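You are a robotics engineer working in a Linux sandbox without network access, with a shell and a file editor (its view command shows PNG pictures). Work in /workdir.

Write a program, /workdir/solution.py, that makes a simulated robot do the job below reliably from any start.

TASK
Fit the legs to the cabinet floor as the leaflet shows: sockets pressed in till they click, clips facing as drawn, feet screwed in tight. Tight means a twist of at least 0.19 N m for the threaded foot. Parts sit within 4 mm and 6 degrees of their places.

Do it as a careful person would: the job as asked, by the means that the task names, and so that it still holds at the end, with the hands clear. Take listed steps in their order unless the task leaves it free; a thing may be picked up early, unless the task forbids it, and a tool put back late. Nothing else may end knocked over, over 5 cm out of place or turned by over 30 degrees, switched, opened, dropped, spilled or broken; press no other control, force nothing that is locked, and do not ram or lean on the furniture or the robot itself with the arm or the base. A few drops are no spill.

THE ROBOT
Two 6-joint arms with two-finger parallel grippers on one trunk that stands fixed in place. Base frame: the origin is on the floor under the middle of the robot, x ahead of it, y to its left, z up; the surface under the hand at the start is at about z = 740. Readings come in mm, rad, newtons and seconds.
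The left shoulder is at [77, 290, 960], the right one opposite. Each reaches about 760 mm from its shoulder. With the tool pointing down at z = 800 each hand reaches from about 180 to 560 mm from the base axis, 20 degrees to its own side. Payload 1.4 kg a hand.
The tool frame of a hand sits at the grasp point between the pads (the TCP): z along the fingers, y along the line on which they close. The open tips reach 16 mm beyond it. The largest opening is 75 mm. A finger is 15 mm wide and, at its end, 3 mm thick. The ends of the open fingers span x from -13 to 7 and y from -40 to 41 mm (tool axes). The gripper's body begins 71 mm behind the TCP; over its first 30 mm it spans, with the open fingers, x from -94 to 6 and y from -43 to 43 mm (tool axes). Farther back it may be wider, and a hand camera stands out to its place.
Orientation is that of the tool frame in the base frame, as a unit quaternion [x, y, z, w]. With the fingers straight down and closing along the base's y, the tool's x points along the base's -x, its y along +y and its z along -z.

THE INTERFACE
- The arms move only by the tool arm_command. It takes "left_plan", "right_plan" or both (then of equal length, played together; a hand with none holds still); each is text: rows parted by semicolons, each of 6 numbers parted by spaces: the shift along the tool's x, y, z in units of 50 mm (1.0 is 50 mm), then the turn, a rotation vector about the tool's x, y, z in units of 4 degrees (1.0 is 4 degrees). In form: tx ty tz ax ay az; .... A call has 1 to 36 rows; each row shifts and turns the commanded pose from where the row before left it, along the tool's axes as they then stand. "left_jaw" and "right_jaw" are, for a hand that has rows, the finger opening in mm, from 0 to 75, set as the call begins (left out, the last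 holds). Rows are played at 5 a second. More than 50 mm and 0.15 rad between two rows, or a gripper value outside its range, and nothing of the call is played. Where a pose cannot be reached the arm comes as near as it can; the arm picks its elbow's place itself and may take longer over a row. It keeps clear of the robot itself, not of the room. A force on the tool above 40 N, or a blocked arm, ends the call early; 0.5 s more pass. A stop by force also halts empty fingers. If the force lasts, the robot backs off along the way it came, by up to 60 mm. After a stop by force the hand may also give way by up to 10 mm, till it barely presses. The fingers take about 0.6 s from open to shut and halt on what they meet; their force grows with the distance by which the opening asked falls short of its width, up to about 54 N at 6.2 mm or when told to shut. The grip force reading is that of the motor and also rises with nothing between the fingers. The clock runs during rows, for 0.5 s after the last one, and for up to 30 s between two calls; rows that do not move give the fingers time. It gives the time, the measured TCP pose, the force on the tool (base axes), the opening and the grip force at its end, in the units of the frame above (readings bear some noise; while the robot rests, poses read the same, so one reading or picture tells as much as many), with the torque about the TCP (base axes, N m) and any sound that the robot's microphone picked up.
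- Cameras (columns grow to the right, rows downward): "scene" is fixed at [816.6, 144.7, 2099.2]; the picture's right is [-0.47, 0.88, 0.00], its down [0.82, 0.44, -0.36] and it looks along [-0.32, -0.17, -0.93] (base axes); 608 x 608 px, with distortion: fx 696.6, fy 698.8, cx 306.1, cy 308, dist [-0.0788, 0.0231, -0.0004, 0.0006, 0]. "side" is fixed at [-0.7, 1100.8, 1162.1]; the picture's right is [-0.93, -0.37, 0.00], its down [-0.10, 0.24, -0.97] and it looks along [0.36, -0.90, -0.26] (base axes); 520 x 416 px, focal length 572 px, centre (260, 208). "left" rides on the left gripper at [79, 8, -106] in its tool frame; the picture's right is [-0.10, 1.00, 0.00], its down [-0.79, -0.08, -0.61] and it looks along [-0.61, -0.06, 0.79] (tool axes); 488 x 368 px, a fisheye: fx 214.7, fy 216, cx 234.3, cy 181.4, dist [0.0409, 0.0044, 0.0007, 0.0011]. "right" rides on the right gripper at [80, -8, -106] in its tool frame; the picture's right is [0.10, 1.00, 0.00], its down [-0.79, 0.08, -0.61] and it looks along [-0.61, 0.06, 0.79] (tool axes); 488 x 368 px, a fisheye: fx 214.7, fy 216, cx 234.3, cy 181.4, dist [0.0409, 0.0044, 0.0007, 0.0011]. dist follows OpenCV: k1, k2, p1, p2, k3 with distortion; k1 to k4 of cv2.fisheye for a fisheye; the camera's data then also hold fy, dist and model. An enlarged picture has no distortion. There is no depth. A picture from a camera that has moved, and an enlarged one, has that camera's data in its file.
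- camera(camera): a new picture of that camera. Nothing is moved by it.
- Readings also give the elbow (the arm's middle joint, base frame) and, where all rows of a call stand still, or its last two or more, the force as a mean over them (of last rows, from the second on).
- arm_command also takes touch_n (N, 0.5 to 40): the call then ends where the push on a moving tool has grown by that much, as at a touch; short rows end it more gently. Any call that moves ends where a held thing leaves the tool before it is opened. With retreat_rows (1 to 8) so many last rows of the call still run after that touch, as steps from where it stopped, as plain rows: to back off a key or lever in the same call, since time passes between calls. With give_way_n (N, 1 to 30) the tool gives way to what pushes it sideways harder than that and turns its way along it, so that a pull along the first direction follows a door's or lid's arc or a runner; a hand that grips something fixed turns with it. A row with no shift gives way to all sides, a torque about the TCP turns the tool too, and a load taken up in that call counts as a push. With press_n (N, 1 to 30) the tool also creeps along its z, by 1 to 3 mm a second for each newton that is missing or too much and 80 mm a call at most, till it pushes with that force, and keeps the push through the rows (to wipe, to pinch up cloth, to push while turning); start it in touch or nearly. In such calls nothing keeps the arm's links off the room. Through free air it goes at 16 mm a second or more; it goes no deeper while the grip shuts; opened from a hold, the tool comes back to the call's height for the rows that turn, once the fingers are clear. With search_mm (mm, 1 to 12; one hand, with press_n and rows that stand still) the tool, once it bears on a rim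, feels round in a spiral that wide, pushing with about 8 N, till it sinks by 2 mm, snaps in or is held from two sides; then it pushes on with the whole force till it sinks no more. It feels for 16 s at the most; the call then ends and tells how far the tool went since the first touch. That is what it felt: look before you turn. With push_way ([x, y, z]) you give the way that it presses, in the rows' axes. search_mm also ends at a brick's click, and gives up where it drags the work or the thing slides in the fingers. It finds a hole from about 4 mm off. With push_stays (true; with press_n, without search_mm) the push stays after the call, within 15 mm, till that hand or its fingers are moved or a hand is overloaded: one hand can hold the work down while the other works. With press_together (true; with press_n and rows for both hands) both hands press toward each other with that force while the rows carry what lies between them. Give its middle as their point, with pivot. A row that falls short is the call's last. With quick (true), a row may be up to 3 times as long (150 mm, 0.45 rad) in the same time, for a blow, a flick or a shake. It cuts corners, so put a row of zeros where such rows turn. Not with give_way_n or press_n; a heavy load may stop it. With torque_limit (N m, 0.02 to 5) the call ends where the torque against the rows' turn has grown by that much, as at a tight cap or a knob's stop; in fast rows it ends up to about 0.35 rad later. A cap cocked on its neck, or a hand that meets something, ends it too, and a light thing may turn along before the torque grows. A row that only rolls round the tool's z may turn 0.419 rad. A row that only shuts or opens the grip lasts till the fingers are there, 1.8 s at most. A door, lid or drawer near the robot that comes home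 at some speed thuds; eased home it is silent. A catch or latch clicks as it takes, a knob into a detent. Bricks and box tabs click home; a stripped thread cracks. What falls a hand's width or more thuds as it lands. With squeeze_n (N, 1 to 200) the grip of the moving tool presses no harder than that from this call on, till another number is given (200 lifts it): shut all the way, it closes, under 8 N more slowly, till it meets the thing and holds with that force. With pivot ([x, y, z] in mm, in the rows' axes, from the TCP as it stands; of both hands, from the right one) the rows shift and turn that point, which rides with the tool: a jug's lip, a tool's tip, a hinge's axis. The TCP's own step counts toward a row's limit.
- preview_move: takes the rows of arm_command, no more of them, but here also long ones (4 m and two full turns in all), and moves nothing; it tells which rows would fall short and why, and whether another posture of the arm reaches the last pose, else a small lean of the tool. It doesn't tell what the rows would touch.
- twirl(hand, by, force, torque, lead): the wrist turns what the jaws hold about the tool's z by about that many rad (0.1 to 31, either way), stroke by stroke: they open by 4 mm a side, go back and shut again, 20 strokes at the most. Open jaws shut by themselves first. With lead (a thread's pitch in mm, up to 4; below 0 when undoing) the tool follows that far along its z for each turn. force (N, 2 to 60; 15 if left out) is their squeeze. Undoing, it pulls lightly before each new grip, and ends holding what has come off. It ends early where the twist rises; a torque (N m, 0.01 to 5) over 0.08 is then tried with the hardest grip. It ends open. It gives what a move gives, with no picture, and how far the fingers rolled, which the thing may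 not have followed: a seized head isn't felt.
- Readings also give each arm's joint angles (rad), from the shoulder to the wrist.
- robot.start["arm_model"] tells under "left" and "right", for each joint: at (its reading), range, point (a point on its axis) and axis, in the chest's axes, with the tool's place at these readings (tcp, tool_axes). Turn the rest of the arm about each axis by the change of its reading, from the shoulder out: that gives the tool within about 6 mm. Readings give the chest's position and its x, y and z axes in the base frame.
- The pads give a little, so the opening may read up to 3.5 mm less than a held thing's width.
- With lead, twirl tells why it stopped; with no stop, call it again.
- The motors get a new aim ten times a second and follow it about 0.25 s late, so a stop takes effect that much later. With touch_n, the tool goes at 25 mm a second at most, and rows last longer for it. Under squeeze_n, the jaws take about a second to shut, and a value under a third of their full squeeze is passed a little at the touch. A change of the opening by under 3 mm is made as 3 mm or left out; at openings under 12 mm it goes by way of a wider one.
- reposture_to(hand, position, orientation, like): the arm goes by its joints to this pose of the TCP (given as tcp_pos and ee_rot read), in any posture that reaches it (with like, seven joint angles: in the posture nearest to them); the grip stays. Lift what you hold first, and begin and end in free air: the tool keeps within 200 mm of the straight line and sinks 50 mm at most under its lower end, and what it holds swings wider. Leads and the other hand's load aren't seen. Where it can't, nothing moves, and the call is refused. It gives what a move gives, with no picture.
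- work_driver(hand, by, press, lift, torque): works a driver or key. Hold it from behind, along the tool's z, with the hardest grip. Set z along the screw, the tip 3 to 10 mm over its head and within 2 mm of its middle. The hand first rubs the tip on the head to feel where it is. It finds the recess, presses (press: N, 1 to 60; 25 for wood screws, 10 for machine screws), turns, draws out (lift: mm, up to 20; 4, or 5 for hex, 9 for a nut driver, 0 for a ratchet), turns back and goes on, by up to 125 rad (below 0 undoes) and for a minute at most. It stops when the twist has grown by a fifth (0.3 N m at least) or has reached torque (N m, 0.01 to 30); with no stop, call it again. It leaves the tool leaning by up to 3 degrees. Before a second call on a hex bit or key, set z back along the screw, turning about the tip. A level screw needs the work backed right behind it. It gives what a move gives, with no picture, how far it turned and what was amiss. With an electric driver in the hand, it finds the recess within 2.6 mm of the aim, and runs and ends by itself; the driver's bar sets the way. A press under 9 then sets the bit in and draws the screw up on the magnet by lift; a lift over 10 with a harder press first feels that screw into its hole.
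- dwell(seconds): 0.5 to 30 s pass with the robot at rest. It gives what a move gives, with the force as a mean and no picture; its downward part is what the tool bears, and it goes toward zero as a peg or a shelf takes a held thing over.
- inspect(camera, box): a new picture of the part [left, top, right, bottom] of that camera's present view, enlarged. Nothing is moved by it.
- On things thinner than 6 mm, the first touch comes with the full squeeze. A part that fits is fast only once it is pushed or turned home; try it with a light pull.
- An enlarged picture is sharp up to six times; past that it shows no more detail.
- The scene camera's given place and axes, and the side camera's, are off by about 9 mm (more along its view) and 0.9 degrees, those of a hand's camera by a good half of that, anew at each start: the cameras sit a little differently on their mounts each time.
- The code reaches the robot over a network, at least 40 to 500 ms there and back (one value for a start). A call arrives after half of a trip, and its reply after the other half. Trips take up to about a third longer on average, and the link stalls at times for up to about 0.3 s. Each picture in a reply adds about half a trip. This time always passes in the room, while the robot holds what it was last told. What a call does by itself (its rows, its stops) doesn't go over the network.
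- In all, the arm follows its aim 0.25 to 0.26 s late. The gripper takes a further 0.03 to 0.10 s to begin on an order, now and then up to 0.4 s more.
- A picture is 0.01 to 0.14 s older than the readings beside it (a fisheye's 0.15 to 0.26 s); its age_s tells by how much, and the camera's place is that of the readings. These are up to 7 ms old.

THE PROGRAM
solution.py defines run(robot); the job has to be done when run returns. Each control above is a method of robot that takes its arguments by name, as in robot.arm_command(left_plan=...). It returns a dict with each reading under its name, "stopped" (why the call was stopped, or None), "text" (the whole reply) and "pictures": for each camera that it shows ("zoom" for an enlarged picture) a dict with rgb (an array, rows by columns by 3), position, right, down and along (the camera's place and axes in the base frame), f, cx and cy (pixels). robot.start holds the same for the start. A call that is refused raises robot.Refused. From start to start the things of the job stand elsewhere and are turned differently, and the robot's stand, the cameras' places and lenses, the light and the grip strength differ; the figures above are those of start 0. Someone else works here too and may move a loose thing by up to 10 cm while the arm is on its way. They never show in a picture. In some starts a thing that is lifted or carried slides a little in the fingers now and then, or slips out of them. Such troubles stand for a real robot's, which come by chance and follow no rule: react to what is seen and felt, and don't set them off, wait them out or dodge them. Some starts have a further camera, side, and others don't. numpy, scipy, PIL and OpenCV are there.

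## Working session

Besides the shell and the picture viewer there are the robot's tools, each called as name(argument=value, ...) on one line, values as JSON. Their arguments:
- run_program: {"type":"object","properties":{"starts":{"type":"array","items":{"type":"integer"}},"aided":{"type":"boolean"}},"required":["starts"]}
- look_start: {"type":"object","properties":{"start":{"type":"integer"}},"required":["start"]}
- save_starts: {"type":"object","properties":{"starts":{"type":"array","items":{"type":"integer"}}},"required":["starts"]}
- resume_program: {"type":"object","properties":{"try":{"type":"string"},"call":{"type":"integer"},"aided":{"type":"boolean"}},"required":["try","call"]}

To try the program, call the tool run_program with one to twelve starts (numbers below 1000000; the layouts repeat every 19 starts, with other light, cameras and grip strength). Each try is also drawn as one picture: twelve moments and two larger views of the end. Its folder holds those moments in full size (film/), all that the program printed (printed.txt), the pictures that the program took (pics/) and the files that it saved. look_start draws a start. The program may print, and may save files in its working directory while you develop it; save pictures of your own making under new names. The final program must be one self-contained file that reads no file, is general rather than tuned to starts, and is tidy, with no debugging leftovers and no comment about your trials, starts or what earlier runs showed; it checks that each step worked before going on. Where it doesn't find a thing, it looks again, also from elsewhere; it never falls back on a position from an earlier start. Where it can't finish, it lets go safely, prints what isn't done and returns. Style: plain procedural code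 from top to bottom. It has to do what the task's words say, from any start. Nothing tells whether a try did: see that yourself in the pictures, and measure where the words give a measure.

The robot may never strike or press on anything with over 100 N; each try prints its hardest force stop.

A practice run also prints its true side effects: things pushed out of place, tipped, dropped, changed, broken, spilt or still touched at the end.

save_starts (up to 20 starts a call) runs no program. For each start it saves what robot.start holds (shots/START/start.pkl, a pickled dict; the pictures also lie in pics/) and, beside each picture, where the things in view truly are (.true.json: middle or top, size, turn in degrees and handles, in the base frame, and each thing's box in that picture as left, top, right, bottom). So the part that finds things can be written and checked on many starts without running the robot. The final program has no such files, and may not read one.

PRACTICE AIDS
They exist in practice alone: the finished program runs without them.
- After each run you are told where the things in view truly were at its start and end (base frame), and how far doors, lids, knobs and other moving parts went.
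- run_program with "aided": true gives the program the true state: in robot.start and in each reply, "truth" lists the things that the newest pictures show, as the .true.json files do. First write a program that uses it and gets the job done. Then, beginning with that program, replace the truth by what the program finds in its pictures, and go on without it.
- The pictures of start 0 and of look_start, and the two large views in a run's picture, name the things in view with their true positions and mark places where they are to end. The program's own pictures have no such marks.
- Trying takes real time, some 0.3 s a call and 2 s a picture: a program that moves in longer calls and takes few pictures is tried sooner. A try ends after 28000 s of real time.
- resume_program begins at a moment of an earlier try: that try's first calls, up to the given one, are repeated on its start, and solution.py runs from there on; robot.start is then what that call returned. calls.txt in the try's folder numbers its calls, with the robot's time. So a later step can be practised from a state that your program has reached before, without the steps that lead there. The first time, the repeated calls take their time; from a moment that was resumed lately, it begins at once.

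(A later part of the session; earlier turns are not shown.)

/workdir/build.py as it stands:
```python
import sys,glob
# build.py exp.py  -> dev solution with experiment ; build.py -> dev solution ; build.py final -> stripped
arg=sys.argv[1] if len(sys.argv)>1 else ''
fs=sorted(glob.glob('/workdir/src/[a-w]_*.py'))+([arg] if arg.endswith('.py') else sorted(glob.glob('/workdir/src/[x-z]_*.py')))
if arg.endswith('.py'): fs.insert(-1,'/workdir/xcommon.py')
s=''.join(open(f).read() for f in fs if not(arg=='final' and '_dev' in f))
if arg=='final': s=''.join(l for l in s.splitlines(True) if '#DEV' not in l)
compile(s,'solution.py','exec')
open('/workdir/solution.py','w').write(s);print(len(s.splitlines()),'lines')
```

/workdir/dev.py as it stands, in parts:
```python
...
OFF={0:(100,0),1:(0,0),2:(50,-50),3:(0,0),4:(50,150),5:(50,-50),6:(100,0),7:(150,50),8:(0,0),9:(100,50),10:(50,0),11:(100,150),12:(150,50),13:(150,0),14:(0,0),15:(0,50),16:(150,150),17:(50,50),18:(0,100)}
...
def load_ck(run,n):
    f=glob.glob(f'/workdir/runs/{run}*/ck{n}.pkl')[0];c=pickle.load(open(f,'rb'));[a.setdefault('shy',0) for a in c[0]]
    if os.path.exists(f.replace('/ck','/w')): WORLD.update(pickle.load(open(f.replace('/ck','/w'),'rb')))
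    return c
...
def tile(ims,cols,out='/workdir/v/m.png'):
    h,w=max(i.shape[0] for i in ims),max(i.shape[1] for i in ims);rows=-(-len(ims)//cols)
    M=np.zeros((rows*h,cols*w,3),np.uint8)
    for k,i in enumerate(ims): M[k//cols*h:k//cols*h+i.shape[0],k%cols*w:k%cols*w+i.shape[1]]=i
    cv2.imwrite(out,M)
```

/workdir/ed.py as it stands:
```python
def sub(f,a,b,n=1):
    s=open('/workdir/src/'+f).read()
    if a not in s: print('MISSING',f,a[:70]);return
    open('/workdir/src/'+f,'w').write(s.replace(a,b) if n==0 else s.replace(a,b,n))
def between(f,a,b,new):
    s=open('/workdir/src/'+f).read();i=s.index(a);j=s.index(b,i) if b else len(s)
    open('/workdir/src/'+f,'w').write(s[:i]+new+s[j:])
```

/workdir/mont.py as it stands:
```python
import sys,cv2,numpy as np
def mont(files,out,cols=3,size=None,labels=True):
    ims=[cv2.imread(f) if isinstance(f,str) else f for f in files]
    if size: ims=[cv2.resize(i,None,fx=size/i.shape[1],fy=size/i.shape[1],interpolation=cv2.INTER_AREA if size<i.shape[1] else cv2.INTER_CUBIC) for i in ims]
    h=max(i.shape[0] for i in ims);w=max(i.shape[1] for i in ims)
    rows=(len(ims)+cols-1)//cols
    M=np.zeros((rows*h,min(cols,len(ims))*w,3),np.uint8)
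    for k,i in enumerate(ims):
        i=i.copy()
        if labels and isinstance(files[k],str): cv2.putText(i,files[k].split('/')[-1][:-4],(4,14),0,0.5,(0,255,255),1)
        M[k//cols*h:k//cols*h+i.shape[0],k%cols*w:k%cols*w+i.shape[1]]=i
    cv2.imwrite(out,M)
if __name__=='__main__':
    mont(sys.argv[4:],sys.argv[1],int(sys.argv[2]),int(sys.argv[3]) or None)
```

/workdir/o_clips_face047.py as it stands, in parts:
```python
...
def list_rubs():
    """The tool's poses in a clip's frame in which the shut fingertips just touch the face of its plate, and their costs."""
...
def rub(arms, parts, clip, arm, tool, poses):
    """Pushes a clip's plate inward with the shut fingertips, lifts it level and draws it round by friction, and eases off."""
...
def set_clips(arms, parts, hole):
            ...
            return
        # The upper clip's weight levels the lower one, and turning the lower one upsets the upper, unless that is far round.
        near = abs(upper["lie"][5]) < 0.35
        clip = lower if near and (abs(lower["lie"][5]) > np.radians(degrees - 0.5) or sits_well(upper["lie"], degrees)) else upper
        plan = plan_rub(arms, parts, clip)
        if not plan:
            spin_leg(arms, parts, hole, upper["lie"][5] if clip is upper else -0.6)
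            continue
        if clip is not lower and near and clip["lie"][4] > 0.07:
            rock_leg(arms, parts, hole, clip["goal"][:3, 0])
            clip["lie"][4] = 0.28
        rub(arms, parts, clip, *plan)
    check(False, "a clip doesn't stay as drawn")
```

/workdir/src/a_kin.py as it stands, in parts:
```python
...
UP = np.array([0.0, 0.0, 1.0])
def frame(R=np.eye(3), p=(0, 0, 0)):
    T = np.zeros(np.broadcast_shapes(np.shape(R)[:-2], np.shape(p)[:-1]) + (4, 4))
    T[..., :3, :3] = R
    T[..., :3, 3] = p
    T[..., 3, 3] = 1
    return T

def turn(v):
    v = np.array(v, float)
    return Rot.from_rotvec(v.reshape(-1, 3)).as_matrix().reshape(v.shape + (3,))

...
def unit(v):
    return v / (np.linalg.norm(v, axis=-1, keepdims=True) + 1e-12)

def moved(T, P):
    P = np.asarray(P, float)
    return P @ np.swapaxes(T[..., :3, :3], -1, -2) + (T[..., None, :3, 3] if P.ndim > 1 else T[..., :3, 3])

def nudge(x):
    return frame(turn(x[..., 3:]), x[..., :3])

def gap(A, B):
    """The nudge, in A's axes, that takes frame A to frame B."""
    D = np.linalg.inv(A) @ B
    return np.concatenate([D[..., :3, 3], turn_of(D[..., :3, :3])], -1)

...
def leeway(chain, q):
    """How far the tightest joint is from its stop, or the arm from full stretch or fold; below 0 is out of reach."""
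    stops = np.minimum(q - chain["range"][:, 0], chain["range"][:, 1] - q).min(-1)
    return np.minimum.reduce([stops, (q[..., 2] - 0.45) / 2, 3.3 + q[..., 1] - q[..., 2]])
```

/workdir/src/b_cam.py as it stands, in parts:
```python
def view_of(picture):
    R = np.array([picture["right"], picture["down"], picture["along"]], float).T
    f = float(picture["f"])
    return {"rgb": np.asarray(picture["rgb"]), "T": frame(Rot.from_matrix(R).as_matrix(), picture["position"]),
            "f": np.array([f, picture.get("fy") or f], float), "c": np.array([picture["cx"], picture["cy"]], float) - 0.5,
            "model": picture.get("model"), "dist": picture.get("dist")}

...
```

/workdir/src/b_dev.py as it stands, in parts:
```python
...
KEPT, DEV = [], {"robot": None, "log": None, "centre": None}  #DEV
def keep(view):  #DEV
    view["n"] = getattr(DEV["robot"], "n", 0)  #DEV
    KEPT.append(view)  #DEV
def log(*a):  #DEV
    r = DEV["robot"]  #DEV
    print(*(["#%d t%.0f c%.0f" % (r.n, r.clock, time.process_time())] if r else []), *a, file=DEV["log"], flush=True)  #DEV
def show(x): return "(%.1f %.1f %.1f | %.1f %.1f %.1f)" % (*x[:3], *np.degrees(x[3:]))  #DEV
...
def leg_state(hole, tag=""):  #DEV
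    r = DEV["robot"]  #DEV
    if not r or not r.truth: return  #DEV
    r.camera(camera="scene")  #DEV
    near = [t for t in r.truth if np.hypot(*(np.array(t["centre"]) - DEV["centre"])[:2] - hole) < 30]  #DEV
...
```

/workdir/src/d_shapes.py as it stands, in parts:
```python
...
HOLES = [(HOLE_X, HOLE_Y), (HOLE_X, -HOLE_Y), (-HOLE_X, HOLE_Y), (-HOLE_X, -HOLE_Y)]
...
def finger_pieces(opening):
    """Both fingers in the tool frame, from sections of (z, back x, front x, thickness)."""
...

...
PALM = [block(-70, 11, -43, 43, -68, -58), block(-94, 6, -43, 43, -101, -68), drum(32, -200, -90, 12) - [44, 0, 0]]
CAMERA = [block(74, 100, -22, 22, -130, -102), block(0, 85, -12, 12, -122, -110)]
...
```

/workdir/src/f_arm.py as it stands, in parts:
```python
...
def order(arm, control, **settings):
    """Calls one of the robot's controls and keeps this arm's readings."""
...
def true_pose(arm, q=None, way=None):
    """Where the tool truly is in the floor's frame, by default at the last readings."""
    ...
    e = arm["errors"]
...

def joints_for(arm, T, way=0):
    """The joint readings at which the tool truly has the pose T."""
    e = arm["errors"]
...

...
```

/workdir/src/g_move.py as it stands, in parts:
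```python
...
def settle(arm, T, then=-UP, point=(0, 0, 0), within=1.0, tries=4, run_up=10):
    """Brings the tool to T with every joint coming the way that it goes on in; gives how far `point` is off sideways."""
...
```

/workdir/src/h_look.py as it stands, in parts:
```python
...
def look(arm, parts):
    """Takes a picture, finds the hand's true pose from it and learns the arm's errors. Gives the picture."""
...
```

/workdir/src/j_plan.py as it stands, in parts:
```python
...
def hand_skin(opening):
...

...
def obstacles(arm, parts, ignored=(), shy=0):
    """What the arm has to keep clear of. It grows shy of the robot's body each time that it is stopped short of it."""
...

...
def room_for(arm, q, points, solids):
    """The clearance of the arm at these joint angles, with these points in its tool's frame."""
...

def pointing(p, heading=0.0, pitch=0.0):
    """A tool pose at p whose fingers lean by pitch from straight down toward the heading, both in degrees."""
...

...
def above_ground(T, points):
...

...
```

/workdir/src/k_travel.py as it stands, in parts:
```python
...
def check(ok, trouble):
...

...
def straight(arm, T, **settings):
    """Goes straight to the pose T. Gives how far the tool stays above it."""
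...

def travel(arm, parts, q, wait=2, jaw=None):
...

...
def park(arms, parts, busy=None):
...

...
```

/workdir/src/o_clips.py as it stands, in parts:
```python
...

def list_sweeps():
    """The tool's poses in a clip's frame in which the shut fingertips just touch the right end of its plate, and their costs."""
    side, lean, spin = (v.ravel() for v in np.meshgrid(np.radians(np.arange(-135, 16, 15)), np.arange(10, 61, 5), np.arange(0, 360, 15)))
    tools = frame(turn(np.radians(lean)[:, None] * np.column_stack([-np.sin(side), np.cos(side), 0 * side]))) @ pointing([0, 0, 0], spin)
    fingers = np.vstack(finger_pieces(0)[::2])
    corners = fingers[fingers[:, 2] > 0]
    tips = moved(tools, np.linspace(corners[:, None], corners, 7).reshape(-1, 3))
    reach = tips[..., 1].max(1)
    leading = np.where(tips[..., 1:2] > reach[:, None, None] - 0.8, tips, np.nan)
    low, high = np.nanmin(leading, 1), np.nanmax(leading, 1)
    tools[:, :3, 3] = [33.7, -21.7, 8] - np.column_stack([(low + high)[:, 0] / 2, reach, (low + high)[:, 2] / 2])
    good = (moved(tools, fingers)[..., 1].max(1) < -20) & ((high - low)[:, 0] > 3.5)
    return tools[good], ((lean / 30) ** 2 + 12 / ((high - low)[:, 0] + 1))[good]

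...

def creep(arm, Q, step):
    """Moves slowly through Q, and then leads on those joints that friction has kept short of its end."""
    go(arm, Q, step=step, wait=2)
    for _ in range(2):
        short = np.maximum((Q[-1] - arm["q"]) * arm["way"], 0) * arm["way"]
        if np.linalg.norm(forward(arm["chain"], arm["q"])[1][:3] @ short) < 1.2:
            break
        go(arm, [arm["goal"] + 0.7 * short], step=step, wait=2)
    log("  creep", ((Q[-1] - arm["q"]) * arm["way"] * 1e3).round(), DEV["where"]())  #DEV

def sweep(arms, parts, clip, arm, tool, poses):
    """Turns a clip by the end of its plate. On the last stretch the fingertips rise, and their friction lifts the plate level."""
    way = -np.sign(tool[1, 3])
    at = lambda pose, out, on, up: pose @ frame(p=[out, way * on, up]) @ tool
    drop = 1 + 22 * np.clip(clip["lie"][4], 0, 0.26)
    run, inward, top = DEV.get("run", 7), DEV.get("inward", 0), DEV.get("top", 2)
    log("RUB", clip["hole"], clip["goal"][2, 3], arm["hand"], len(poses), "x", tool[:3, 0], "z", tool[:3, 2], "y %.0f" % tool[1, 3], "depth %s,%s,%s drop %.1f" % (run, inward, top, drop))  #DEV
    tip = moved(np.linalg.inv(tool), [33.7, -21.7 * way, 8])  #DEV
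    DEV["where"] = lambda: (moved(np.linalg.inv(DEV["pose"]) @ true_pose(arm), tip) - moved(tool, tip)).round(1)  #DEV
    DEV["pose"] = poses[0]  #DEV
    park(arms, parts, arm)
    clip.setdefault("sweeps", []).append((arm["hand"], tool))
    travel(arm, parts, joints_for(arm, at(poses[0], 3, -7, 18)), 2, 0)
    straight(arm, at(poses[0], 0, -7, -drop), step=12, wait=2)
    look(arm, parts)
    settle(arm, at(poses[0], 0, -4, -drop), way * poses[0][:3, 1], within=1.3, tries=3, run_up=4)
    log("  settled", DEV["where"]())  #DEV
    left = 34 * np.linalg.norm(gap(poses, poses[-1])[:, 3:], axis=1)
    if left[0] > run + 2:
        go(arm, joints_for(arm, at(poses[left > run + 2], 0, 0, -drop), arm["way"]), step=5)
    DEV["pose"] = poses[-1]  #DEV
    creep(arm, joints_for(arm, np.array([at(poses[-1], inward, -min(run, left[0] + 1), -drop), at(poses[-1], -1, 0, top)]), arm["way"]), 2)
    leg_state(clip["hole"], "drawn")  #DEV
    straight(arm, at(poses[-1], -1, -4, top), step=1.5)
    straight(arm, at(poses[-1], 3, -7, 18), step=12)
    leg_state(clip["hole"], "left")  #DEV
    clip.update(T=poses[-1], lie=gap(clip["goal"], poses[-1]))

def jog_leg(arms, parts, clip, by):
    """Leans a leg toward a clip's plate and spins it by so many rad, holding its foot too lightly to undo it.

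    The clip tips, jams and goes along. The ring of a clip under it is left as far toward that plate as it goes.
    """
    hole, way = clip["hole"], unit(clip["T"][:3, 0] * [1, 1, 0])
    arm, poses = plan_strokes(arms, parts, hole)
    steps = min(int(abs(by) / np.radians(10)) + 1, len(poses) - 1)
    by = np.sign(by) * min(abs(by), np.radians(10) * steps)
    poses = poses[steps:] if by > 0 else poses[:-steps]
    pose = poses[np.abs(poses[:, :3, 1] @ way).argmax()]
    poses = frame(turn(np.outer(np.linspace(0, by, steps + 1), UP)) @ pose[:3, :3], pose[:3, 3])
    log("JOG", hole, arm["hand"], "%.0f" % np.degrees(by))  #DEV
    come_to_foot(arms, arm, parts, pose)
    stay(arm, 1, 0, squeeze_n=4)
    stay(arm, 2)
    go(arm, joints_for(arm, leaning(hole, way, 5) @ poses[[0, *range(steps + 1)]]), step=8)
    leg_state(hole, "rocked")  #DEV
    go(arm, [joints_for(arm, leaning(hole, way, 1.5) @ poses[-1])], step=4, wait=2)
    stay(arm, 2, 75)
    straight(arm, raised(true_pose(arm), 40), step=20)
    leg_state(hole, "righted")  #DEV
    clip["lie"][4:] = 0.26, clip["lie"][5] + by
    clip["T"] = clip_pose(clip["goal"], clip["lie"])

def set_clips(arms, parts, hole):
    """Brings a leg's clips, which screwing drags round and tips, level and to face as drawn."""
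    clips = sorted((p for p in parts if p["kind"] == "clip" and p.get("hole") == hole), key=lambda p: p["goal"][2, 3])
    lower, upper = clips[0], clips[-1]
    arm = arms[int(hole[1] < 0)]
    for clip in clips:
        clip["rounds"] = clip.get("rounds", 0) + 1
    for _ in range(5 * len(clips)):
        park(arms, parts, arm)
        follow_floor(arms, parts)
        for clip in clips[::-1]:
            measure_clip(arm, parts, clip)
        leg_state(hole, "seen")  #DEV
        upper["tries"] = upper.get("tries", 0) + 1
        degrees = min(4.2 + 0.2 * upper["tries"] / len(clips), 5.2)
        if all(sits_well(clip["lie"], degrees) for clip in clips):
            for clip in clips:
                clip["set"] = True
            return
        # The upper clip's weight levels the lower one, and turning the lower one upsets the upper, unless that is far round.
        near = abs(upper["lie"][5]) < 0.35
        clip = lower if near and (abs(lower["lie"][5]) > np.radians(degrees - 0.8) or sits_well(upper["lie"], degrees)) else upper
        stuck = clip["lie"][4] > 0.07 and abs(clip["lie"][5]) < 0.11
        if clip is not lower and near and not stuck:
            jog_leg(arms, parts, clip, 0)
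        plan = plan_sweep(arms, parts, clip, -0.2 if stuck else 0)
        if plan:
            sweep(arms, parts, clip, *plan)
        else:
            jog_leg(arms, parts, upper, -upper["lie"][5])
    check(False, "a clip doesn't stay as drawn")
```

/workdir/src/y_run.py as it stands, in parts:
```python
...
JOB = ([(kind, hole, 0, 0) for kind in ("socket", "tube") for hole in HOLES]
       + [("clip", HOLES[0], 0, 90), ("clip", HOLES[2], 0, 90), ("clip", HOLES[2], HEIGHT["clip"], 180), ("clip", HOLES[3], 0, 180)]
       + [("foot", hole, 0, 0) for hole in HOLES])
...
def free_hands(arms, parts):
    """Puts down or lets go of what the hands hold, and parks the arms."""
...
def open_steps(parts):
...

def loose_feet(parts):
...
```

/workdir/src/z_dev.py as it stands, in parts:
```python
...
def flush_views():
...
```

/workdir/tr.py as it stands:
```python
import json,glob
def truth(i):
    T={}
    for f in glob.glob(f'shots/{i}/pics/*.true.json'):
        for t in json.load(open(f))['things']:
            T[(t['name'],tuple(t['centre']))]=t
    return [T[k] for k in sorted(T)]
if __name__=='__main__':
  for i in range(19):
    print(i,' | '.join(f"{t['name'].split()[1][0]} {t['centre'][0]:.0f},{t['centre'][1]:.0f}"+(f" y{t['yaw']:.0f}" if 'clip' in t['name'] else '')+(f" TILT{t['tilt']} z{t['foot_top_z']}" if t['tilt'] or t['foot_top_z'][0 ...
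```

```bash
cd /workdir; cp src/o_clips.py o_clips_sweep049.py
python3 - <<'EOF'
from ed import *
s=open('src/o_clips.py').read()
a=s.index('def list_sweeps');b=s.index('def jog_leg')
new='''def list_rubs(opening):
    """The tool's poses in a clip's frame in which a fingertip just touches the face of its plate, and their costs."""
    if opening:
        lean, out, spin = (v.ravel() for v in np.meshgrid(np.r_[-65:-24:5, 25:66:5], [3, 8, 14], np.arange(-40, 41, 8)))
        tools = (frame(turn(np.outer(np.radians(spin), UP))) @ frame(turn(np.outer(np.radians(out), [0, 1, 0])))
                 @ pointing([0, 0, 0], 90 * np.sign(lean), np.abs(lean)))
        cost = (lean / 35) ** 2 + ((out - 6) / 6) ** 2 + (spin / 14) ** 2
        fingers = np.array([np.vstack(finger_pieces(opening)[0::2][int(T[0, 1] > 0)]) for T in tools])
    else:
        side, lean, spin = (v.ravel() for v in np.meshgrid(np.radians(np.arange(-90, 91, 15)), np.arange(10, 56, 7.5), np.arange(0, 360, 20)))
        tools = frame(turn(np.radians(lean)[:, None] * np.column_stack([-np.sin(side), np.cos(side), 0 * side]))) @ pointing([0, 0, 0], spin)
        cost = (lean / 25) ** 2
        fingers = np.tile(np.vstack(finger_pieces(0)[0::2]), (len(tools), 1, 1))
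    corners = fingers @ np.swapaxes(tools[:, :3, :3], 1, 2)
    tip = fingers[0, :, 2] > 0
    first = corners[:, tip, 0].min(1)
    weights = np.exp((first[:, None] - corners[:, tip, 0]) / 1.5)
    touch = np.sum(weights[..., None] * corners[:, tip], 1) / weights.sum(1)[:, None]
    tools[:, :3, 3] = [36, 0, 8.5] - np.column_stack([first, touch[:, 1:]])
    good = (corners[:, ~tip, 0].min(1) > first + 0.5) & (tools[:, 0, 0] < 0.35 + opening)
    return tools[good], cost[good]

RUBS = {opening: list_rubs(opening) for opening in (75, 0)}

def plan_rub(arms, parts, clip):
    """The arm, its opening and pose at a clip's plate, and the turns through which to rub the clip, as far toward its goal as it can."""
    yaw, aim = clip["lie"][5], clip.get("aim", 0)
    poses = clip["goal"] @ frame(turn(np.outer(np.linspace(yaw, aim, int(abs(yaw - aim) / 0.17) + 2), UP)))
    best = (np.inf,)
    for arm, (opening, (tools, cost)) in itertools.product(arms, RUBS.items()):
        solids = obstacles(arm, parts, [clip], 6)
        cost, alive = cost + DEV.get("prefer", {}).get(opening, 0), np.arange(len(tools))
        for hand, used in clip.get("rubs", ()):
            cost += 1.5 * (hand == arm["hand"]) * (np.abs(tools - used)[:, :3, :3].max((1, 2)) < 0.2)
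        spare, room = np.full((2, len(tools)), np.inf)
        for i, pose in enumerate(poses):
            T = pose @ frame(p=[(-2, 0, 0), (7, 0, -6), (7, 0, 22)]) @ tools[alive, None]
            Q = joints_for(arm, T)
            spare[alive] = np.minimum(spare[alive], leeway(arm["chain"], Q).min(1)) * (above_ground(T[:, 1], np.vstack(PALM + CAMERA)) > 5)
            Q, alive = Q[spare[alive] > 0.04], alive[spare[alive] > 0.04]
            for k in range(3):
                if len(alive):
                    room[alive] = np.minimum(room[alive], room_for(arm, Q[:, k], hand_skin(opening), solids))
                    Q, alive = Q[room[alive] > 3], alive[room[alive] > 3]
            if not len(alive):
                break
            total = cost[alive] + 300 / (room[alive] ** 2 + 5) + 0.25 / spare[alive] + (i < len(poses) - 1) * (12 + 4 * (len(poses) - i))
            if total.min() < best[0] and (i > 1 or i == len(poses) - 1):
                best = (total.min(), arm, opening, tools[alive[total.argmin()]], poses[:i + 1])
    log("  plan %.1f" % best[0])  #DEV
    return best[1:]

'''+s[s.index('def creep'):s.index('def sweep(')]+'''def rub(arms, parts, clip, arm, opening, tool, poses):
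    """Pushes a clip's plate inward with a fingertip, lifts it level and draws it round by friction, and eases off."""
    at = lambda pose, out, up: pose @ frame(p=[out, 0, up]) @ tool
    turning = np.linalg.norm(gap(poses[0], poses[-1])) > 0.04
    depth = (1.4, 2.2, 0.6, 3.0)[len(clip.setdefault("rubs", [])) % 4]
    top = 0
    depth, top = DEV.get("depth", depth), DEV.get("top", top)  #DEV
    drop = 2 + 17 * np.clip(clip["lie"][4], 0, 0.28)
    log("RUB", clip["hole"], clip["goal"][2, 3], arm["hand"], len(poses), "x", tool[:3, 0], "z", tool[:3, 2], "o %d" % opening, "depth %.1f,%.1f drop %.1f" % (depth, top, drop), show(clip["lie"]))  #DEV
    tip = moved(np.linalg.inv(tool), [36, 0, 8.5])  #DEV
    DEV["where"] = lambda: (moved(np.linalg.inv(DEV["pose"]) @ true_pose(arm), tip) - moved(tool, tip)).round(1)  #DEV
    DEV["pose"] = poses[0]  #DEV
    park(arms, parts, arm)
    clip["rubs"].append((arm["hand"], tool))
    travel(arm, parts, joints_for(arm, at(poses[0], 7, 22)), 2, opening)
    straight(arm, at(poses[0], 7, -drop), step=12, wait=2)
    look(arm, parts)
    settle(arm, at(poses[0], 5, -drop), unit(UP - poses[0][:3, 0]), within=1.3, tries=3, run_up=3)
    log("  settled", DEV["where"]())  #DEV
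    look(arm, parts) if DEV.get("watch") else None  #DEV
    creep(arm, joints_for(arm, np.array([at(poses[0], 3, 0.5 - drop), at(poses[0], -depth, top)]), arm["way"]), 2)
    leg_state(clip["hole"], "lifted")  #DEV
    keep(view_of(order(arm, "camera", camera=arm["hand"])["pictures"][arm["hand"]])) if DEV.get("watch") else None  #DEV
    if turning:
        DEV["pose"] = poses[-1]  #DEV
        creep(arm, joints_for(arm, at(poses[1:], -depth, top), arm["way"]), 4)
        leg_state(clip["hole"], "drawn")  #DEV
    straight(arm, at(poses[-1], 3, top + 1), step=1.2)
    straight(arm, at(poses[-1], 7, 22), step=12)
    leg_state(clip["hole"], "left")  #DEV
    clip.update(T=poses[-1], lie=gap(clip["goal"], poses[-1]))

'''
s=s[:a]+new+s[b:]
a=s.index('        stuck = clip');b=s.index('    check(False, "a clip doesn')
s=s[:a]+'''        if clip is not lower and near and clip["lie"][4] > 0.07:
            jog_leg(arms, parts, clip, 0)
        plan = plan_rub(arms, parts, clip)
        if plan:
            rub(arms, parts, clip, *plan)
        else:
            jog_leg(arms, parts, upper, -upper["lie"][5])
'''+s[b:]
open('src/o_clips.py','w').write(s)
EOF
cat > an39.py <<'EOF'
from dev import *
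import sys,dev
dev.log=lambda *a:out.append(a[0][7:])
for o in (0,75):
  print('only',75-o,len(RUBS[75-o][0]))
  dev.DEV['prefer']={o:np.inf}
  for s,n in ((47,857),(53,1004),(58,905),(60,1098),(65,794),(49,885),(69,1128),(73,1072)):
    arms,parts=load_ck('041_start%d'%s,n)[:2]
    out=[]
    for clip in sorted([p for p in parts if p['kind']=='clip'],key=lambda p:(p['hole'],p['goal'][2,3])):
        for yaw in(0.0,-0.4,-1.2):
            if clip['hole']==HOLES[2] and yaw<-1: continue
            clip['lie']=np.array([0,0,0,0,0.24,yaw]);t=time.time()
            p=plan_rub(arms,parts,clip)
            out[-1]+='%s%d'%(p[0]['hand'][0],len(p[3])) if p else '-'
        out.append('|')
    print(s,OFF[s%19],' '.join(out),'%.1fs'%(time.time()-t),flush=True)
EOF
time python3 an39.py; cat src/h_look.py
```

```text
only 75 318
47 (100, 50) 6.9l2 7.7l4 10.7l9 | 17.8l2 17.8l4 | 7.3r2 7.8r4 | 9.4l2 9.5l4 10.2l9 | 0.3s
53 (0, 50) 16.6l2 16.8l4 33.9l7 | inf- inf- | inf- 33.2l3 | 9.5l2 9.5l4 9.6l9 | 0.5s
58 (0, 0) 13.5r2 36.8l3 38.8l6 | 18.4l2 inf- | 9.0r2 45.3l3 | 9.5l2 9.5l4 9.5l9 | 0.5s
60 (0, 0) inf- 36.9l3 40.7l5 | 19.2l2 inf- | inf- inf- | 9.5l2 9.5l4 9.6l9 | 0.5s
65 (0, 0) 16.6l2 16.9l4 37.0l6 | 20.2l2 inf- | 15.1l2 15.1l4 | 9.5l2 9.5l4 9.6l9 | 0.4s
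49 (100, 150) 6.8l2 7.5l4 8.5l9 | 15.0l2 15.0l4 | 7.4r2 7.4r4 | 9.4l2 9.5l4 11.6l9 | 0.2s
69 (150, 50) 7.0l2 7.2r4 8.3r9 | 12.7l2 12.8l4 | 7.3r2 7.3r4 | 9.5l2 9.5l4 32.1l7 | 0.1s
73 (150, 150) 6.9l2 7.2r4 7.3r9 | 12.8l2 12.8l4 | 7.5r2 7.5r4 | 9.5l2 9.6l4 32.5l7 | 0.1s
only 0 681
47 (100, 50) 3.9r2 4.0r4 4.0r9 | 2.3l2 2.3l4 | 2.9l2 3.0l4 | 2.5l2 2.8l4 7.1l9 | 0.2s
53 (0, 50) inf- inf- 37.8r5 | 2.3l2 2.3l4 | 13.0l2 14.2l4 | 2.2l2 2.3l4 3.0l9 | 0.5s
58 (0, 0) inf- inf- 29.9r7 | 2.4l2 2.5l4 | 8.1r2 8.5r4 | 2.3l2 2.4l4 4.9l9 | 0.5s
60 (0, 0) inf- inf- 37.2r5 | 2.4l2 2.5l4 | 9.8r2 10.1r4 | 2.3l2 2.3l4 4.4l9 | 0.5s
65 (0, 0) inf- inf- 38.4l6 | 2.4l2 2.5l4 | 14.1l2 14.2l4 | 2.3l2 2.4l4 4.8l9 | 0.4s
49 (100, 150) 2.6r2 2.6r4 3.3r9 | 2.3l2 2.3l4 | 2.9l2 3.4l4 | 2.4l2 2.7l4 9.8l9 | 0.2s
69 (150, 50) 2.6r2 2.6r4 3.2r9 | 2.3l2 2.4l4 | 2.6r2 2.9l4 | 2.7l2 3.3l4 13.1l9 | 0.1s
73 (150, 150) 2.5l2 2.8r4 3.2r9 | 2.3l2 2.4l4 | 2.6l2 3.1l4 | 2.6l2 3.2l4 inf- | 0.1s

def take(arm, box=None):
    """A picture of the hand's camera, or an enlarged part of it, placed in the floor's frame by the arm's errors."""
    robot, hand = arm["robot"], arm["hand"]
    if box is None:
        view = view_of(robot.camera(camera=hand)["pictures"][hand])
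    else:
        view = view_of(robot.inspect(camera=hand, box=[int(v) for v in box])["pictures"]["zoom"])
    arm["q"] = inverse(arm["chain"], view["T"] @ np.linalg.inv(arm["given mount"]))
    view["T"] = true_pose(arm) @ arm["mount"]
    keep(view)  #DEV
    return view

def look(arm, parts):
    """Takes a picture, finds the hand's true pose from it and learns the arm's errors. Gives the picture."""
    view = take(arm)
    first = len(arm["sights"]) < 1
    if arm["held"]:
        arm["held"]["T"] = true_pose(arm) @ arm["grip"]
    hand = paint(view, jaw_pieces(arm["width"]) + PALM, true_pose(arm), 4)
    shelf = lambda grow: paint(view, [SHELF], arm["stand"] @ nudge(arm["errors"][:6]), grow)
    view["hidden"] = hand | shelf(8) | paint(view, hulls(parts), grow=4)
    holes, about = open_holes(parts), np.linalg.inv(arm["mount"])
    if len(arm["sights"]) < 3:
        matched, seen, H = locate(view, holes, np.r_[[25 if first else 10] * 3, [0.07] * 3], 0.2 if first else 0.08, about)
    else:
        matched, seen, H = locate(view, holes, np.r_[[4] * 3, [0.015] * 3], 0, about)
    before = true_pose(arm)  #DEV
    if matched > max(40, 0.45 * seen):
        spread = np.linalg.inv(H + np.diag(np.r_[[1e-4] * 3, [10] * 3])) + np.diag(np.r_[[0.6] * 3, [0.002] * 3] ** 2)
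        arm["sights"].append((arm["q"], arm["way"], view["T"] @ about, np.linalg.cholesky(np.linalg.inv(spread)).T))
        learn_errors(arm)
    log("  look %d/%d" % (matched, seen), show(gap(before, view["T"] @ about)), show(gap(before, true_pose(arm))))  #DEV
    view["T"] = true_pose(arm) @ arm["mount"]
    view["hidden"] = hand | shelf(5)
    if arm["held"]:
        arm["held"]["T"] = true_pose(arm) @ arm["grip"]
    return view

def close_up(arm, view, points):
    """An enlarged picture of the part of a view that shows these points."""
    uv = project(view, points)
    at, half = (uv.min(0) + uv.max(0)) / 2, max(np.ptp(uv, axis=0).max() / 2 + 8, 41)
    size = np.array(view["rgb"].shape[1::-1])
    half = min(half, size.min() / 2 - 1)
    at = np.clip(at, half, size - half)
    zoom = take(arm, [*(at - half), *(at + half)])
    zoom["hidden"] = paint(zoom, jaw_pieces(arm["width"]) + PALM, true_pose(arm), int(zoom["f"][0] / 100))
    return zoom

def seat_camera(arm):
    """Finds where the camera truly sits on the hand, from the fingertips against the white floor."""
    view = take(arm, (154, 101, 314, 261))
    view["T"] = arm["given mount"]
    def tips(eye):
        P, way, layer = outline(finger_pieces(arm["width"]), eye, DARK, 0.4)
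        return P[P[:, 2] > -8], way[P[:, 2] > -8], layer[P[:, 2] > -8]
    fits = [fit_edges([view], tips, nudge, np.r_[5, 5, 5, [0.002] * 3], (25, 16, 10, 6, 3, 2), [x, y, 0, 0, 0, 0])
            for x in (-5, 0, 5) for y in (-5, 0, 5)]
    x, matched, seen, _ = max(fits, key=lambda fit: fit[1])
    log("  seat", show(x), matched, seen)  #DEV
    if matched < 0.6 * seen or not seen:
        return False
    mount = np.linalg.inv(nudge(x)) @ arm["given mount"]
    arm["sights"] = [(q, way, T @ arm["mount"] @ np.linalg.inv(mount), weight) for q, way, T, weight in arm["sights"]]
    arm["mount"] = mount
    if arm["sights"]:
        learn_errors(arm)
    return True
real	0m52.428s
user	1m38.931s
sys	0m0.132s
```

```bash
cd /workdir; cat > an51.py <<'EOF'
from dev import *
import sys,dev
dev.log=lambda *a:None
dev.DEV['prefer']={0:np.inf}
for s,n in ((47,857),(53,1004),(58,905),(60,1098),(65,794)):
    arms,parts=load_ck('041_start%d'%s,n)[:2]
    print(s,[moved(np.linalg.inv(a['stand']@nudge(a['errors'][:6])),[-85,-160,800]).round() for a in arms])
    for clip in sorted([p for p in parts if p['kind']=='clip'],key=lambda p:(p['hole'],p['goal'][2,3])):
        clip['lie']=np.array([0,0,0,0,0.24,0.])
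        p=plan_rub(arms,parts,clip)
        if not p: print('  none');continue
        arm,o,tool,poses=p
        T=poses[0]@frame(p=[(-2,0,0),(7,0,-6),(7,0,22)])@tool
        Q=joints_for(arm,T);sol=obstacles(arm,parts,[clip],6)
        r=np.array([room_for(arm,Q,hand_skin(75),[x]).min() for x in sol])
        print('  ',clip['hole'],arm['hand'],'z',tool[:3,2].round(2),'y',tool[:3,1].round(2),'room',room_for(arm,Q,hand_skin(75),sol).round(1),'spare %.2f'%leeway(arm['chain'],Q).min(),[(sol[i][1].mean(0).round().tolist(),round(r[i],1)) for i in np.argsort(r)[:2]])
EOF
python3 an51.py
```

```text
47 [array([ 346., -218.,  802.]), array([ 332., -212.,  803.])]
   (-85.0, -160.0) left z [-0.26  0.83 -0.5 ] y [-0.96 -0.28  0.05] room [13.7 13.3 11.9] spare 0.66 [([-85.0, -160.0, 886.0], np.float64(11.9)), ([0.0, 0.0, 731.0], np.float64(13.3))]
   (-85.0, 160.0) left z [-0.56 -0.37 -0.74] y [ 0.74 -0.62 -0.24] room [ 6.7  6.7 14.1] spare 0.44 [([-386.0, 57.0, 803.0], np.float64(6.7)), ([-85.0, 160.0, 886.0], np.float64(9.5))]
   (-85.0, 160.0) right z [-0.34 -0.69 -0.64] y [ 0.91 -0.41 -0.05] room [13.4 17.3 12.8] spare 0.85 [([-85.0, 160.0, 886.0], np.float64(12.8)), ([-85.0, 160.0, 807.0], np.float64(13.4))]
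   (85.0, 160.0) left z [-0.38 -0.61 -0.7 ] y [ 0.9  -0.4  -0.14] room [10.   7.9  8.5] spare 0.79 [([85.0, 160.0, 886.0], np.float64(7.9)), ([85.0, 160.0, 787.0], np.float64(14.1))]
53 [array([ 253., -218.,  803.]), array([ 253., -216.,  800.])]
   (-85.0, -160.0) left z [-0.03  0.87 -0.5 ] y [-1.    0.    0.05] room [10.2  4.4  4.2] spare 0.72 [([-85.0, -160.0, 886.0], np.float64(4.2)), ([-292.0, 58.0, 801.0], np.float64(5.2))]
  none
  none
   (85.0, 160.0) left z [-0.38 -0.61 -0.7 ] y [ 0.9  -0.4  -0.14] room [10.   7.9  8.5] spare 0.62 [([85.0, 160.0, 886.0], np.float64(7.9)), ([85.0, 160.0, 787.0], np.float64(14.1))]
58 [array([ 250., -260.,  803.]), array([ 276., -260.,  802.])]
   (-85.0, -160.0) right z [-0.25 -0.78 -0.57] y [ 0.96 -0.28 -0.05] room [9.6 8.3 8.6] spare 0.05 [([-314.0, 101.0, 799.0], np.float64(8.3)), ([-85.0, -160.0, 886.0], np.float64(9.6))]
   (-85.0, 160.0) left z [-0.49  0.42 -0.76] y [-0.76 -0.64  0.14] room [10.3  7.3 18.6] spare 0.07 [([-85.0, 160.0, 886.0], np.float64(7.3)), ([-85.0, 160.0, 821.0], np.float64(13.3))]
   (-85.0, 160.0) right z [-0.24 -0.73 -0.64] y [ 0.96 -0.28 -0.05] room [11.3  7.4  7.8] spare 0.59 [([-314.0, 101.0, 799.0], np.float64(7.4)), ([-85.0, 160.0, 886.0], np.float64(7.8))]
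   (85.0, 160.0) left z [-0.38 -0.61 -0.7 ] y [ 0.9  -0.4  -0.14] room [10.   7.9  8.5] spare 0.67 [([85.0, 160.0, 886.0], np.float64(7.9)), ([85.0, 160.0, 787.0], np.float64(14.1))]
60 [array([ 246., -268.,  803.]), array([ 257., -257.,  801.])]
  none
   (-85.0, 160.0) left z [-0.49  0.42 -0.76] y [-0.76 -0.64  0.14] room [10.3  7.3 18.6] spare 0.06 [([-85.0, 160.0, 886.0], np.float64(7.3)), ([-85.0, 160.0, 821.0], np.float64(13.4))]
  none
   (85.0, 160.0) left z [-0.38 -0.61 -0.7 ] y [ 0.9  -0.4  -0.14] room [10.   7.9  8.5] spare 0.68 [([85.0, 160.0, 886.0], np.float64(7.9)), ([85.0, 160.0, 787.0], np.float64(14.1))]
65 [array([ 261., -263.,  802.]), array([ 244., -267.,  799.])]
   (-85.0, -160.0) left z [-0.03  0.87 -0.5 ] y [-1.    0.    0.05] room [10.2  4.4  4.2] spare 0.61 [([-85.0, -160.0, 886.0], np.float64(4.2)), ([-85.0, -160.0, 787.0], np.float64(11.8))]
   (-85.0, 160.0) left z [-0.49  0.42 -0.76] y [-0.76 -0.64  0.14] room [10.3  7.3 18.6] spare 0.05 [([-85.0, 160.0, 886.0], np.float64(7.3)), ([-85.0, 160.0, 821.0], np.float64(13.3))]
   (-85.0, 160.0) left z [-0.14  0.81 -0.57] y [-0.99 -0.14  0.05] room [11.8  4.7  4.8] spare 0.24 [([-302.0, 102.0, 804.0], np.float64(4.7)), ([-85.0, 160.0, 886.0], np.float64(4.8))]
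   (85.0, 160.0) left z [-0.38 -0.61 -0.7 ] y [ 0.9  -0.4  -0.14] room [10.   7.9  8.5] spare 0.72 [([85.0, 160.0, 886.0], np.float64(7.9)), ([85.0, 160.0, 787.0], np.float64(14.1))]
```

```bash
cd /workdir; python3 - <<'EOF'
from ed import *
sub('o_clips.py','''        lean, out, spin = (v.ravel() for v in np.meshgrid(np.r_[-65:-24:5, 25:66:5], [3, 8, 14], np.arange(-40, 41, 8)))''','''        side, lean, out, spin = (v.ravel() for v in np.meshgrid([-90, 90], np.r_[-55:-24:5, 45:66:5], [3, 8, 14], np.arange(-40, 41, 8)))''')
sub('o_clips.py','90 * np.sign(lean), np.abs(lean))','side, lean)')
EOF
python3 an51.py; sed -i 's/for o in (0,75)/for o in (0,)/' an39.py; python3 an39.py
```

```text
47 [array([ 346., -218.,  802.]), array([ 332., -212.,  803.])]
   (-85.0, -160.0) right z [-0.12 -0.56 -0.82] y [-0.99  0.14  0.05] room [14.3 12.  17.1] spare 0.62 [([-85.0, -160.0, 787.0], np.float64(12.0)), ([-85.0, -160.0, 886.0], np.float64(15.8))]
   (-85.0, 160.0) left z [-0.37  0.3  -0.88] y [ 0.89  0.39 -0.24] room [ 9.5 10.9  9.2] spare 0.41 [([-85.0, 160.0, 886.0], np.float64(9.2)), ([85.0, 160.0, 886.0], np.float64(9.5))]
   (-85.0, 160.0) left z [-0.18 -0.47 -0.86] y [-0.96  0.28  0.05] room [13.5 14.1 10.8] spare 0.32 [([-85.0, 160.0, 886.0], np.float64(10.8)), ([-85.0, 160.0, 807.0], np.float64(13.5))]
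   (85.0, 160.0) left z [-0.38 -0.61 -0.7 ] y [ 0.9  -0.4  -0.14] room [10.   7.9  8.5] spare 0.79 [([85.0, 160.0, 886.0], np.float64(7.9)), ([85.0, 160.0, 787.0], np.float64(14.1))]
53 [array([ 253., -218.,  803.]), array([ 253., -216.,  800.])]
   (-85.0, -160.0) right z [-0.04  0.57 -0.82] y [ 1.    0.   -0.05] room [8.6 5.6 6.5] spare 0.46 [([-293.0, 56.0, 804.0], np.float64(5.6)), ([-85.0, -160.0, 886.0], np.float64(8.6))]
   (-85.0, 160.0) left z [-0.44  0.31 -0.84] y [ 0.82  0.51 -0.24] room [13.4 21.8 11.7] spare 0.64 [([85.0, 160.0, 886.0], np.float64(11.7)), ([-85.0, 160.0, 821.0], np.float64(13.4))]
   (-85.0, 160.0) left z [-0.04  0.57 -0.82] y [ 1.    0.   -0.05] room [8.6 5.7 3.8] spare 0.20 [([-85.0, 160.0, 886.0], np.float64(3.8)), ([-292.0, 58.0, 801.0], np.float64(5.7))]
   (85.0, 160.0) left z [-0.38 -0.61 -0.7 ] y [ 0.9  -0.4  -0.14] room [10.   7.9  8.5] spare 0.62 [([85.0, 160.0, 886.0], np.float64(7.9)), ([85.0, 160.0, 787.0], np.float64(14.1))]
58 [array([ 250., -260.,  803.]), array([ 276., -260.,  802.])]
   (-85.0, -160.0) right z [-0.12  0.56 -0.82] y [ 0.99  0.14 -0.05] room [14.3 12.  13.4] spare 0.54 [([-85.0, -160.0, 787.0], np.float64(12.0)), ([-314.0, 101.0, 799.0], np.float64(13.1))]
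   (-85.0, 160.0) left z [-0.37  0.3  -0.88] y [ 0.89  0.39 -0.24] room [9.9 8.7 9.2] spare 0.70 [([85.0, 160.0, 886.0], np.float64(8.7)), ([-85.0, 160.0, 886.0], np.float64(9.2))]
   (-85.0, 160.0) right z [-0.24 -0.73 -0.64] y [ 0.96 -0.28 -0.05] room [11.3  7.4  7.8] spare 0.59 [([-314.0, 101.0, 799.0], np.float64(7.4)), ([-85.0, 160.0, 886.0], np.float64(7.8))]
   (85.0, 160.0) left z [-0.38 -0.61 -0.7 ] y [ 0.9  -0.4  -0.14] room [10.   7.9  8.5] spare 0.67 [([85.0, 160.0, 886.0], np.float64(7.9)), ([85.0, 160.0, 787.0], np.float64(14.1))]
60 [array([ 246., -268.,  803.]), array([ 257., -257.,  801.])]
   (-85.0, -160.0) right z [-0.04  0.57 -0.82] y [ 1.    0.   -0.05] room [8.6 9.2 9.8] spare 0.55 [([-85.0, -160.0, 886.0], np.float64(8.6)), ([-296.0, 97.0, 802.0], np.float64(9.2))]
   (-85.0, 160.0) left z [-0.37  0.3  -0.88] y [ 0.89  0.39 -0.24] room [9.9 8.5 9.2] spare 0.70 [([85.0, 160.0, 886.0], np.float64(8.5)), ([-85.0, 160.0, 886.0], np.float64(9.2))]
  none
   (85.0, 160.0) left z [-0.38 -0.61 -0.7 ] y [ 0.9  -0.4  -0.14] room [10.   7.9  8.5] spare 0.68 [([85.0, 160.0, 886.0], np.float64(7.9)), ([85.0, 160.0, 787.0], np.float64(14.1))]
65 [array([ 261., -263.,  802.]), array([ 244., -267.,  799.])]
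   (-85.0, -160.0) left z [-0.03  0.87 -0.5 ] y [-1.    0.    0.05] room [10.2  4.4  4.2] spare 0.61 [([-85.0, -160.0, 886.0], np.float64(4.2)), ([-85.0, -160.0, 787.0], np.float64(11.8))]
   (-85.0, 160.0) left z [-0.44  0.31 -0.84] y [ 0.82  0.51 -0.24] room [13.2 21.8 11.7] spare 0.63 [([85.0, 160.0, 886.0], np.float64(11.7)), ([-85.0, 160.0, 821.0], np.float64(13.4))]
   (-85.0, 160.0) left z [-0.14  0.81 -0.57] y [-0.99 -0.14  0.05] room [11.8  4.7  4.8] spare 0.24 [([-302.0, 102.0, 804.0], np.float64(4.7)), ([-85.0, 160.0, 886.0], np.float64(4.8))]
   (85.0, 160.0) left z [-0.38 -0.61 -0.7 ] y [ 0.9  -0.4  -0.14] room [10.   7.9  8.5] spare 0.72 [([85.0, 160.0, 886.0], np.float64(7.9)), ([85.0, 160.0, 787.0], np.float64(14.1))]
only 75 416
47 (100, 50) 4.0r2 4.3r4 5.6r9 | 9.2l2 32.9l3 | 5.5l2 5.6l4 | 9.4l2 9.5l4 10.2l9 | 0.3s
53 (0, 50) 10.1r2 10.4r4 29.1r7 | 10.2l2 inf- | 17.9l2 18.5l4 | 9.5l2 9.5l4 9.6l9 | 0.5s
58 (0, 0) 4.1r2 4.3r4 5.8r9 | 9.3l2 inf- | 9.0r2 42.1l3 | 9.5l2 9.5l4 9.5l9 | 0.5s
60 (0, 0) 5.5r2 5.7r4 25.3r8 | 9.5l2 inf- | inf- 41.9l3 | 9.5l2 9.5l4 9.6l9 | 0.5s
65 (0, 0) 16.6l2 16.9l4 32.5r6 | 10.2l2 inf- | 15.1l2 15.1l4 | 9.5l2 9.5l4 9.6l9 | 0.5s
49 (100, 150) 4.4r2 5.7r4 8.5l9 | 9.3l2 20.7l4 | 5.0l2 5.0l4 | 9.4l2 9.5l4 11.6l9 | 0.2s
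69 (150, 50) 4.1r2 4.5r4 8.3r9 | 9.7l2 12.8l4 | 5.7l2 5.7l4 | 9.5l2 9.5l4 32.1l7 | 0.2s
73 (150, 150) 4.6r2 6.4r4 7.3r9 | 9.9l2 12.8l4 | 5.0l2 5.0l4 | 9.5l2 9.6l4 32.5l7 | 0.1s
```

```bash
cd /workdir; cat > exp.py <<'EOF'
real_work=work
real_plan=plan_rub
rng=np.random.default_rng(5)
def plan_rub(arms,parts,clip):
    DEV.update(prefer={int(rng.choice([0,0,75])):15},depth=float(rng.choice([0.5,1.3,2.1,2.9])),top=float(rng.choice([-1,0,1,2])),watch=1)
    return real_plan(arms,parts,clip)
real_measure=measure_clip
def measure_clip(*a):
    if DEV['robot'].n>900: flush_views();raise KeyboardInterrupt
    return real_measure(*a)
def work(arms,parts):
    global rng
    start=int(os.getcwd().split('start')[-1].split('_')[0].split('/')[0]);rng=np.random.default_rng(start)
    h=HOLES[3] if start in(128,129,132,116) else HOLES[0] if start in (130,114,126) else HOLES[2]
    JOB[:]=[s for s in JOB if s[1]==h]
    for trial in range(30):
        real_work(arms,parts)
        if open_steps(parts) or loose_feet(parts): break
        try:
            park(arms,parts);arms[0]['robot'].dwell(seconds=25)
            log('TRIAL END');leg_state(h,'later')
            cl=[p for p in parts if p['kind']=='clip']
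            for p in cl:
                for key in('set','rubs','tries','rounds','aim'): p.pop(key,0)
            jog_leg(arms,parts,max(cl,key=lambda p:p['goal'][2,3]),-0.3*(trial%2))
        except RuntimeError as e:
            log('SETBACK',e);free_hands(arms,parts)
EOF
sed -i 's/range(5 \* len(clips))/range(8 * len(clips))/' src/o_clips.py
echo '{"until":99,"tmax":4200}' > dev.json; python3 build.py; grep -n "getcwd" src/z_dev.py | head -2; head -c 600 runs/041_start49/log.txt
```

```text
1981 lines
42:    start=int(os.getcwd().split('start')[-1].split('_')[0].split('/')[0]) if 'start' in os.getcwd() else None
#5 t8 c1 scene 706 786
#6 t8 c1   floor (-0.2 0.0 0.0 | 0.0 0.0 0.0) 381 388 [0.07 0.07]
#7 t8 c1   floor (-0.0 0.0 0.0 | 0.0 0.0 -0.0) 381 388 [0.07 0.07]
#12 t15 c2   look 454/507 (-4.5 0.3 -5.3 | 1.2 0.2 -2.1) (-4.4 0.3 -5.3 | 1.2 0.2 -2.1)
#14 t17 c2   look 344/408 (0.5 1.9 -0.1 | 0.2 0.3 -0.2) (0.6 1.6 -0.1 | 0.1 0.2 -0.2)
#15 t17 c2   seat (-0.2 -2.3 5.5 | -0.1 0.0 0.1) 242 263
#18 t20 c2   look 447/494 (-0.0 -1.4 0.5 | -0.2 -0.4 0.1) (-0.3 -1.3 0.4 | -0.2 -0.4 0.1)
#20 t24 c2   look 226/262 (-0.5 1.5 -0.6 | -0.0 -0.2 0.2) (-0.7 1.3 -0.5 | -0.0 -0.2 0.1)
#22 t27 c3   look 429/485 (1.0 -0
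```

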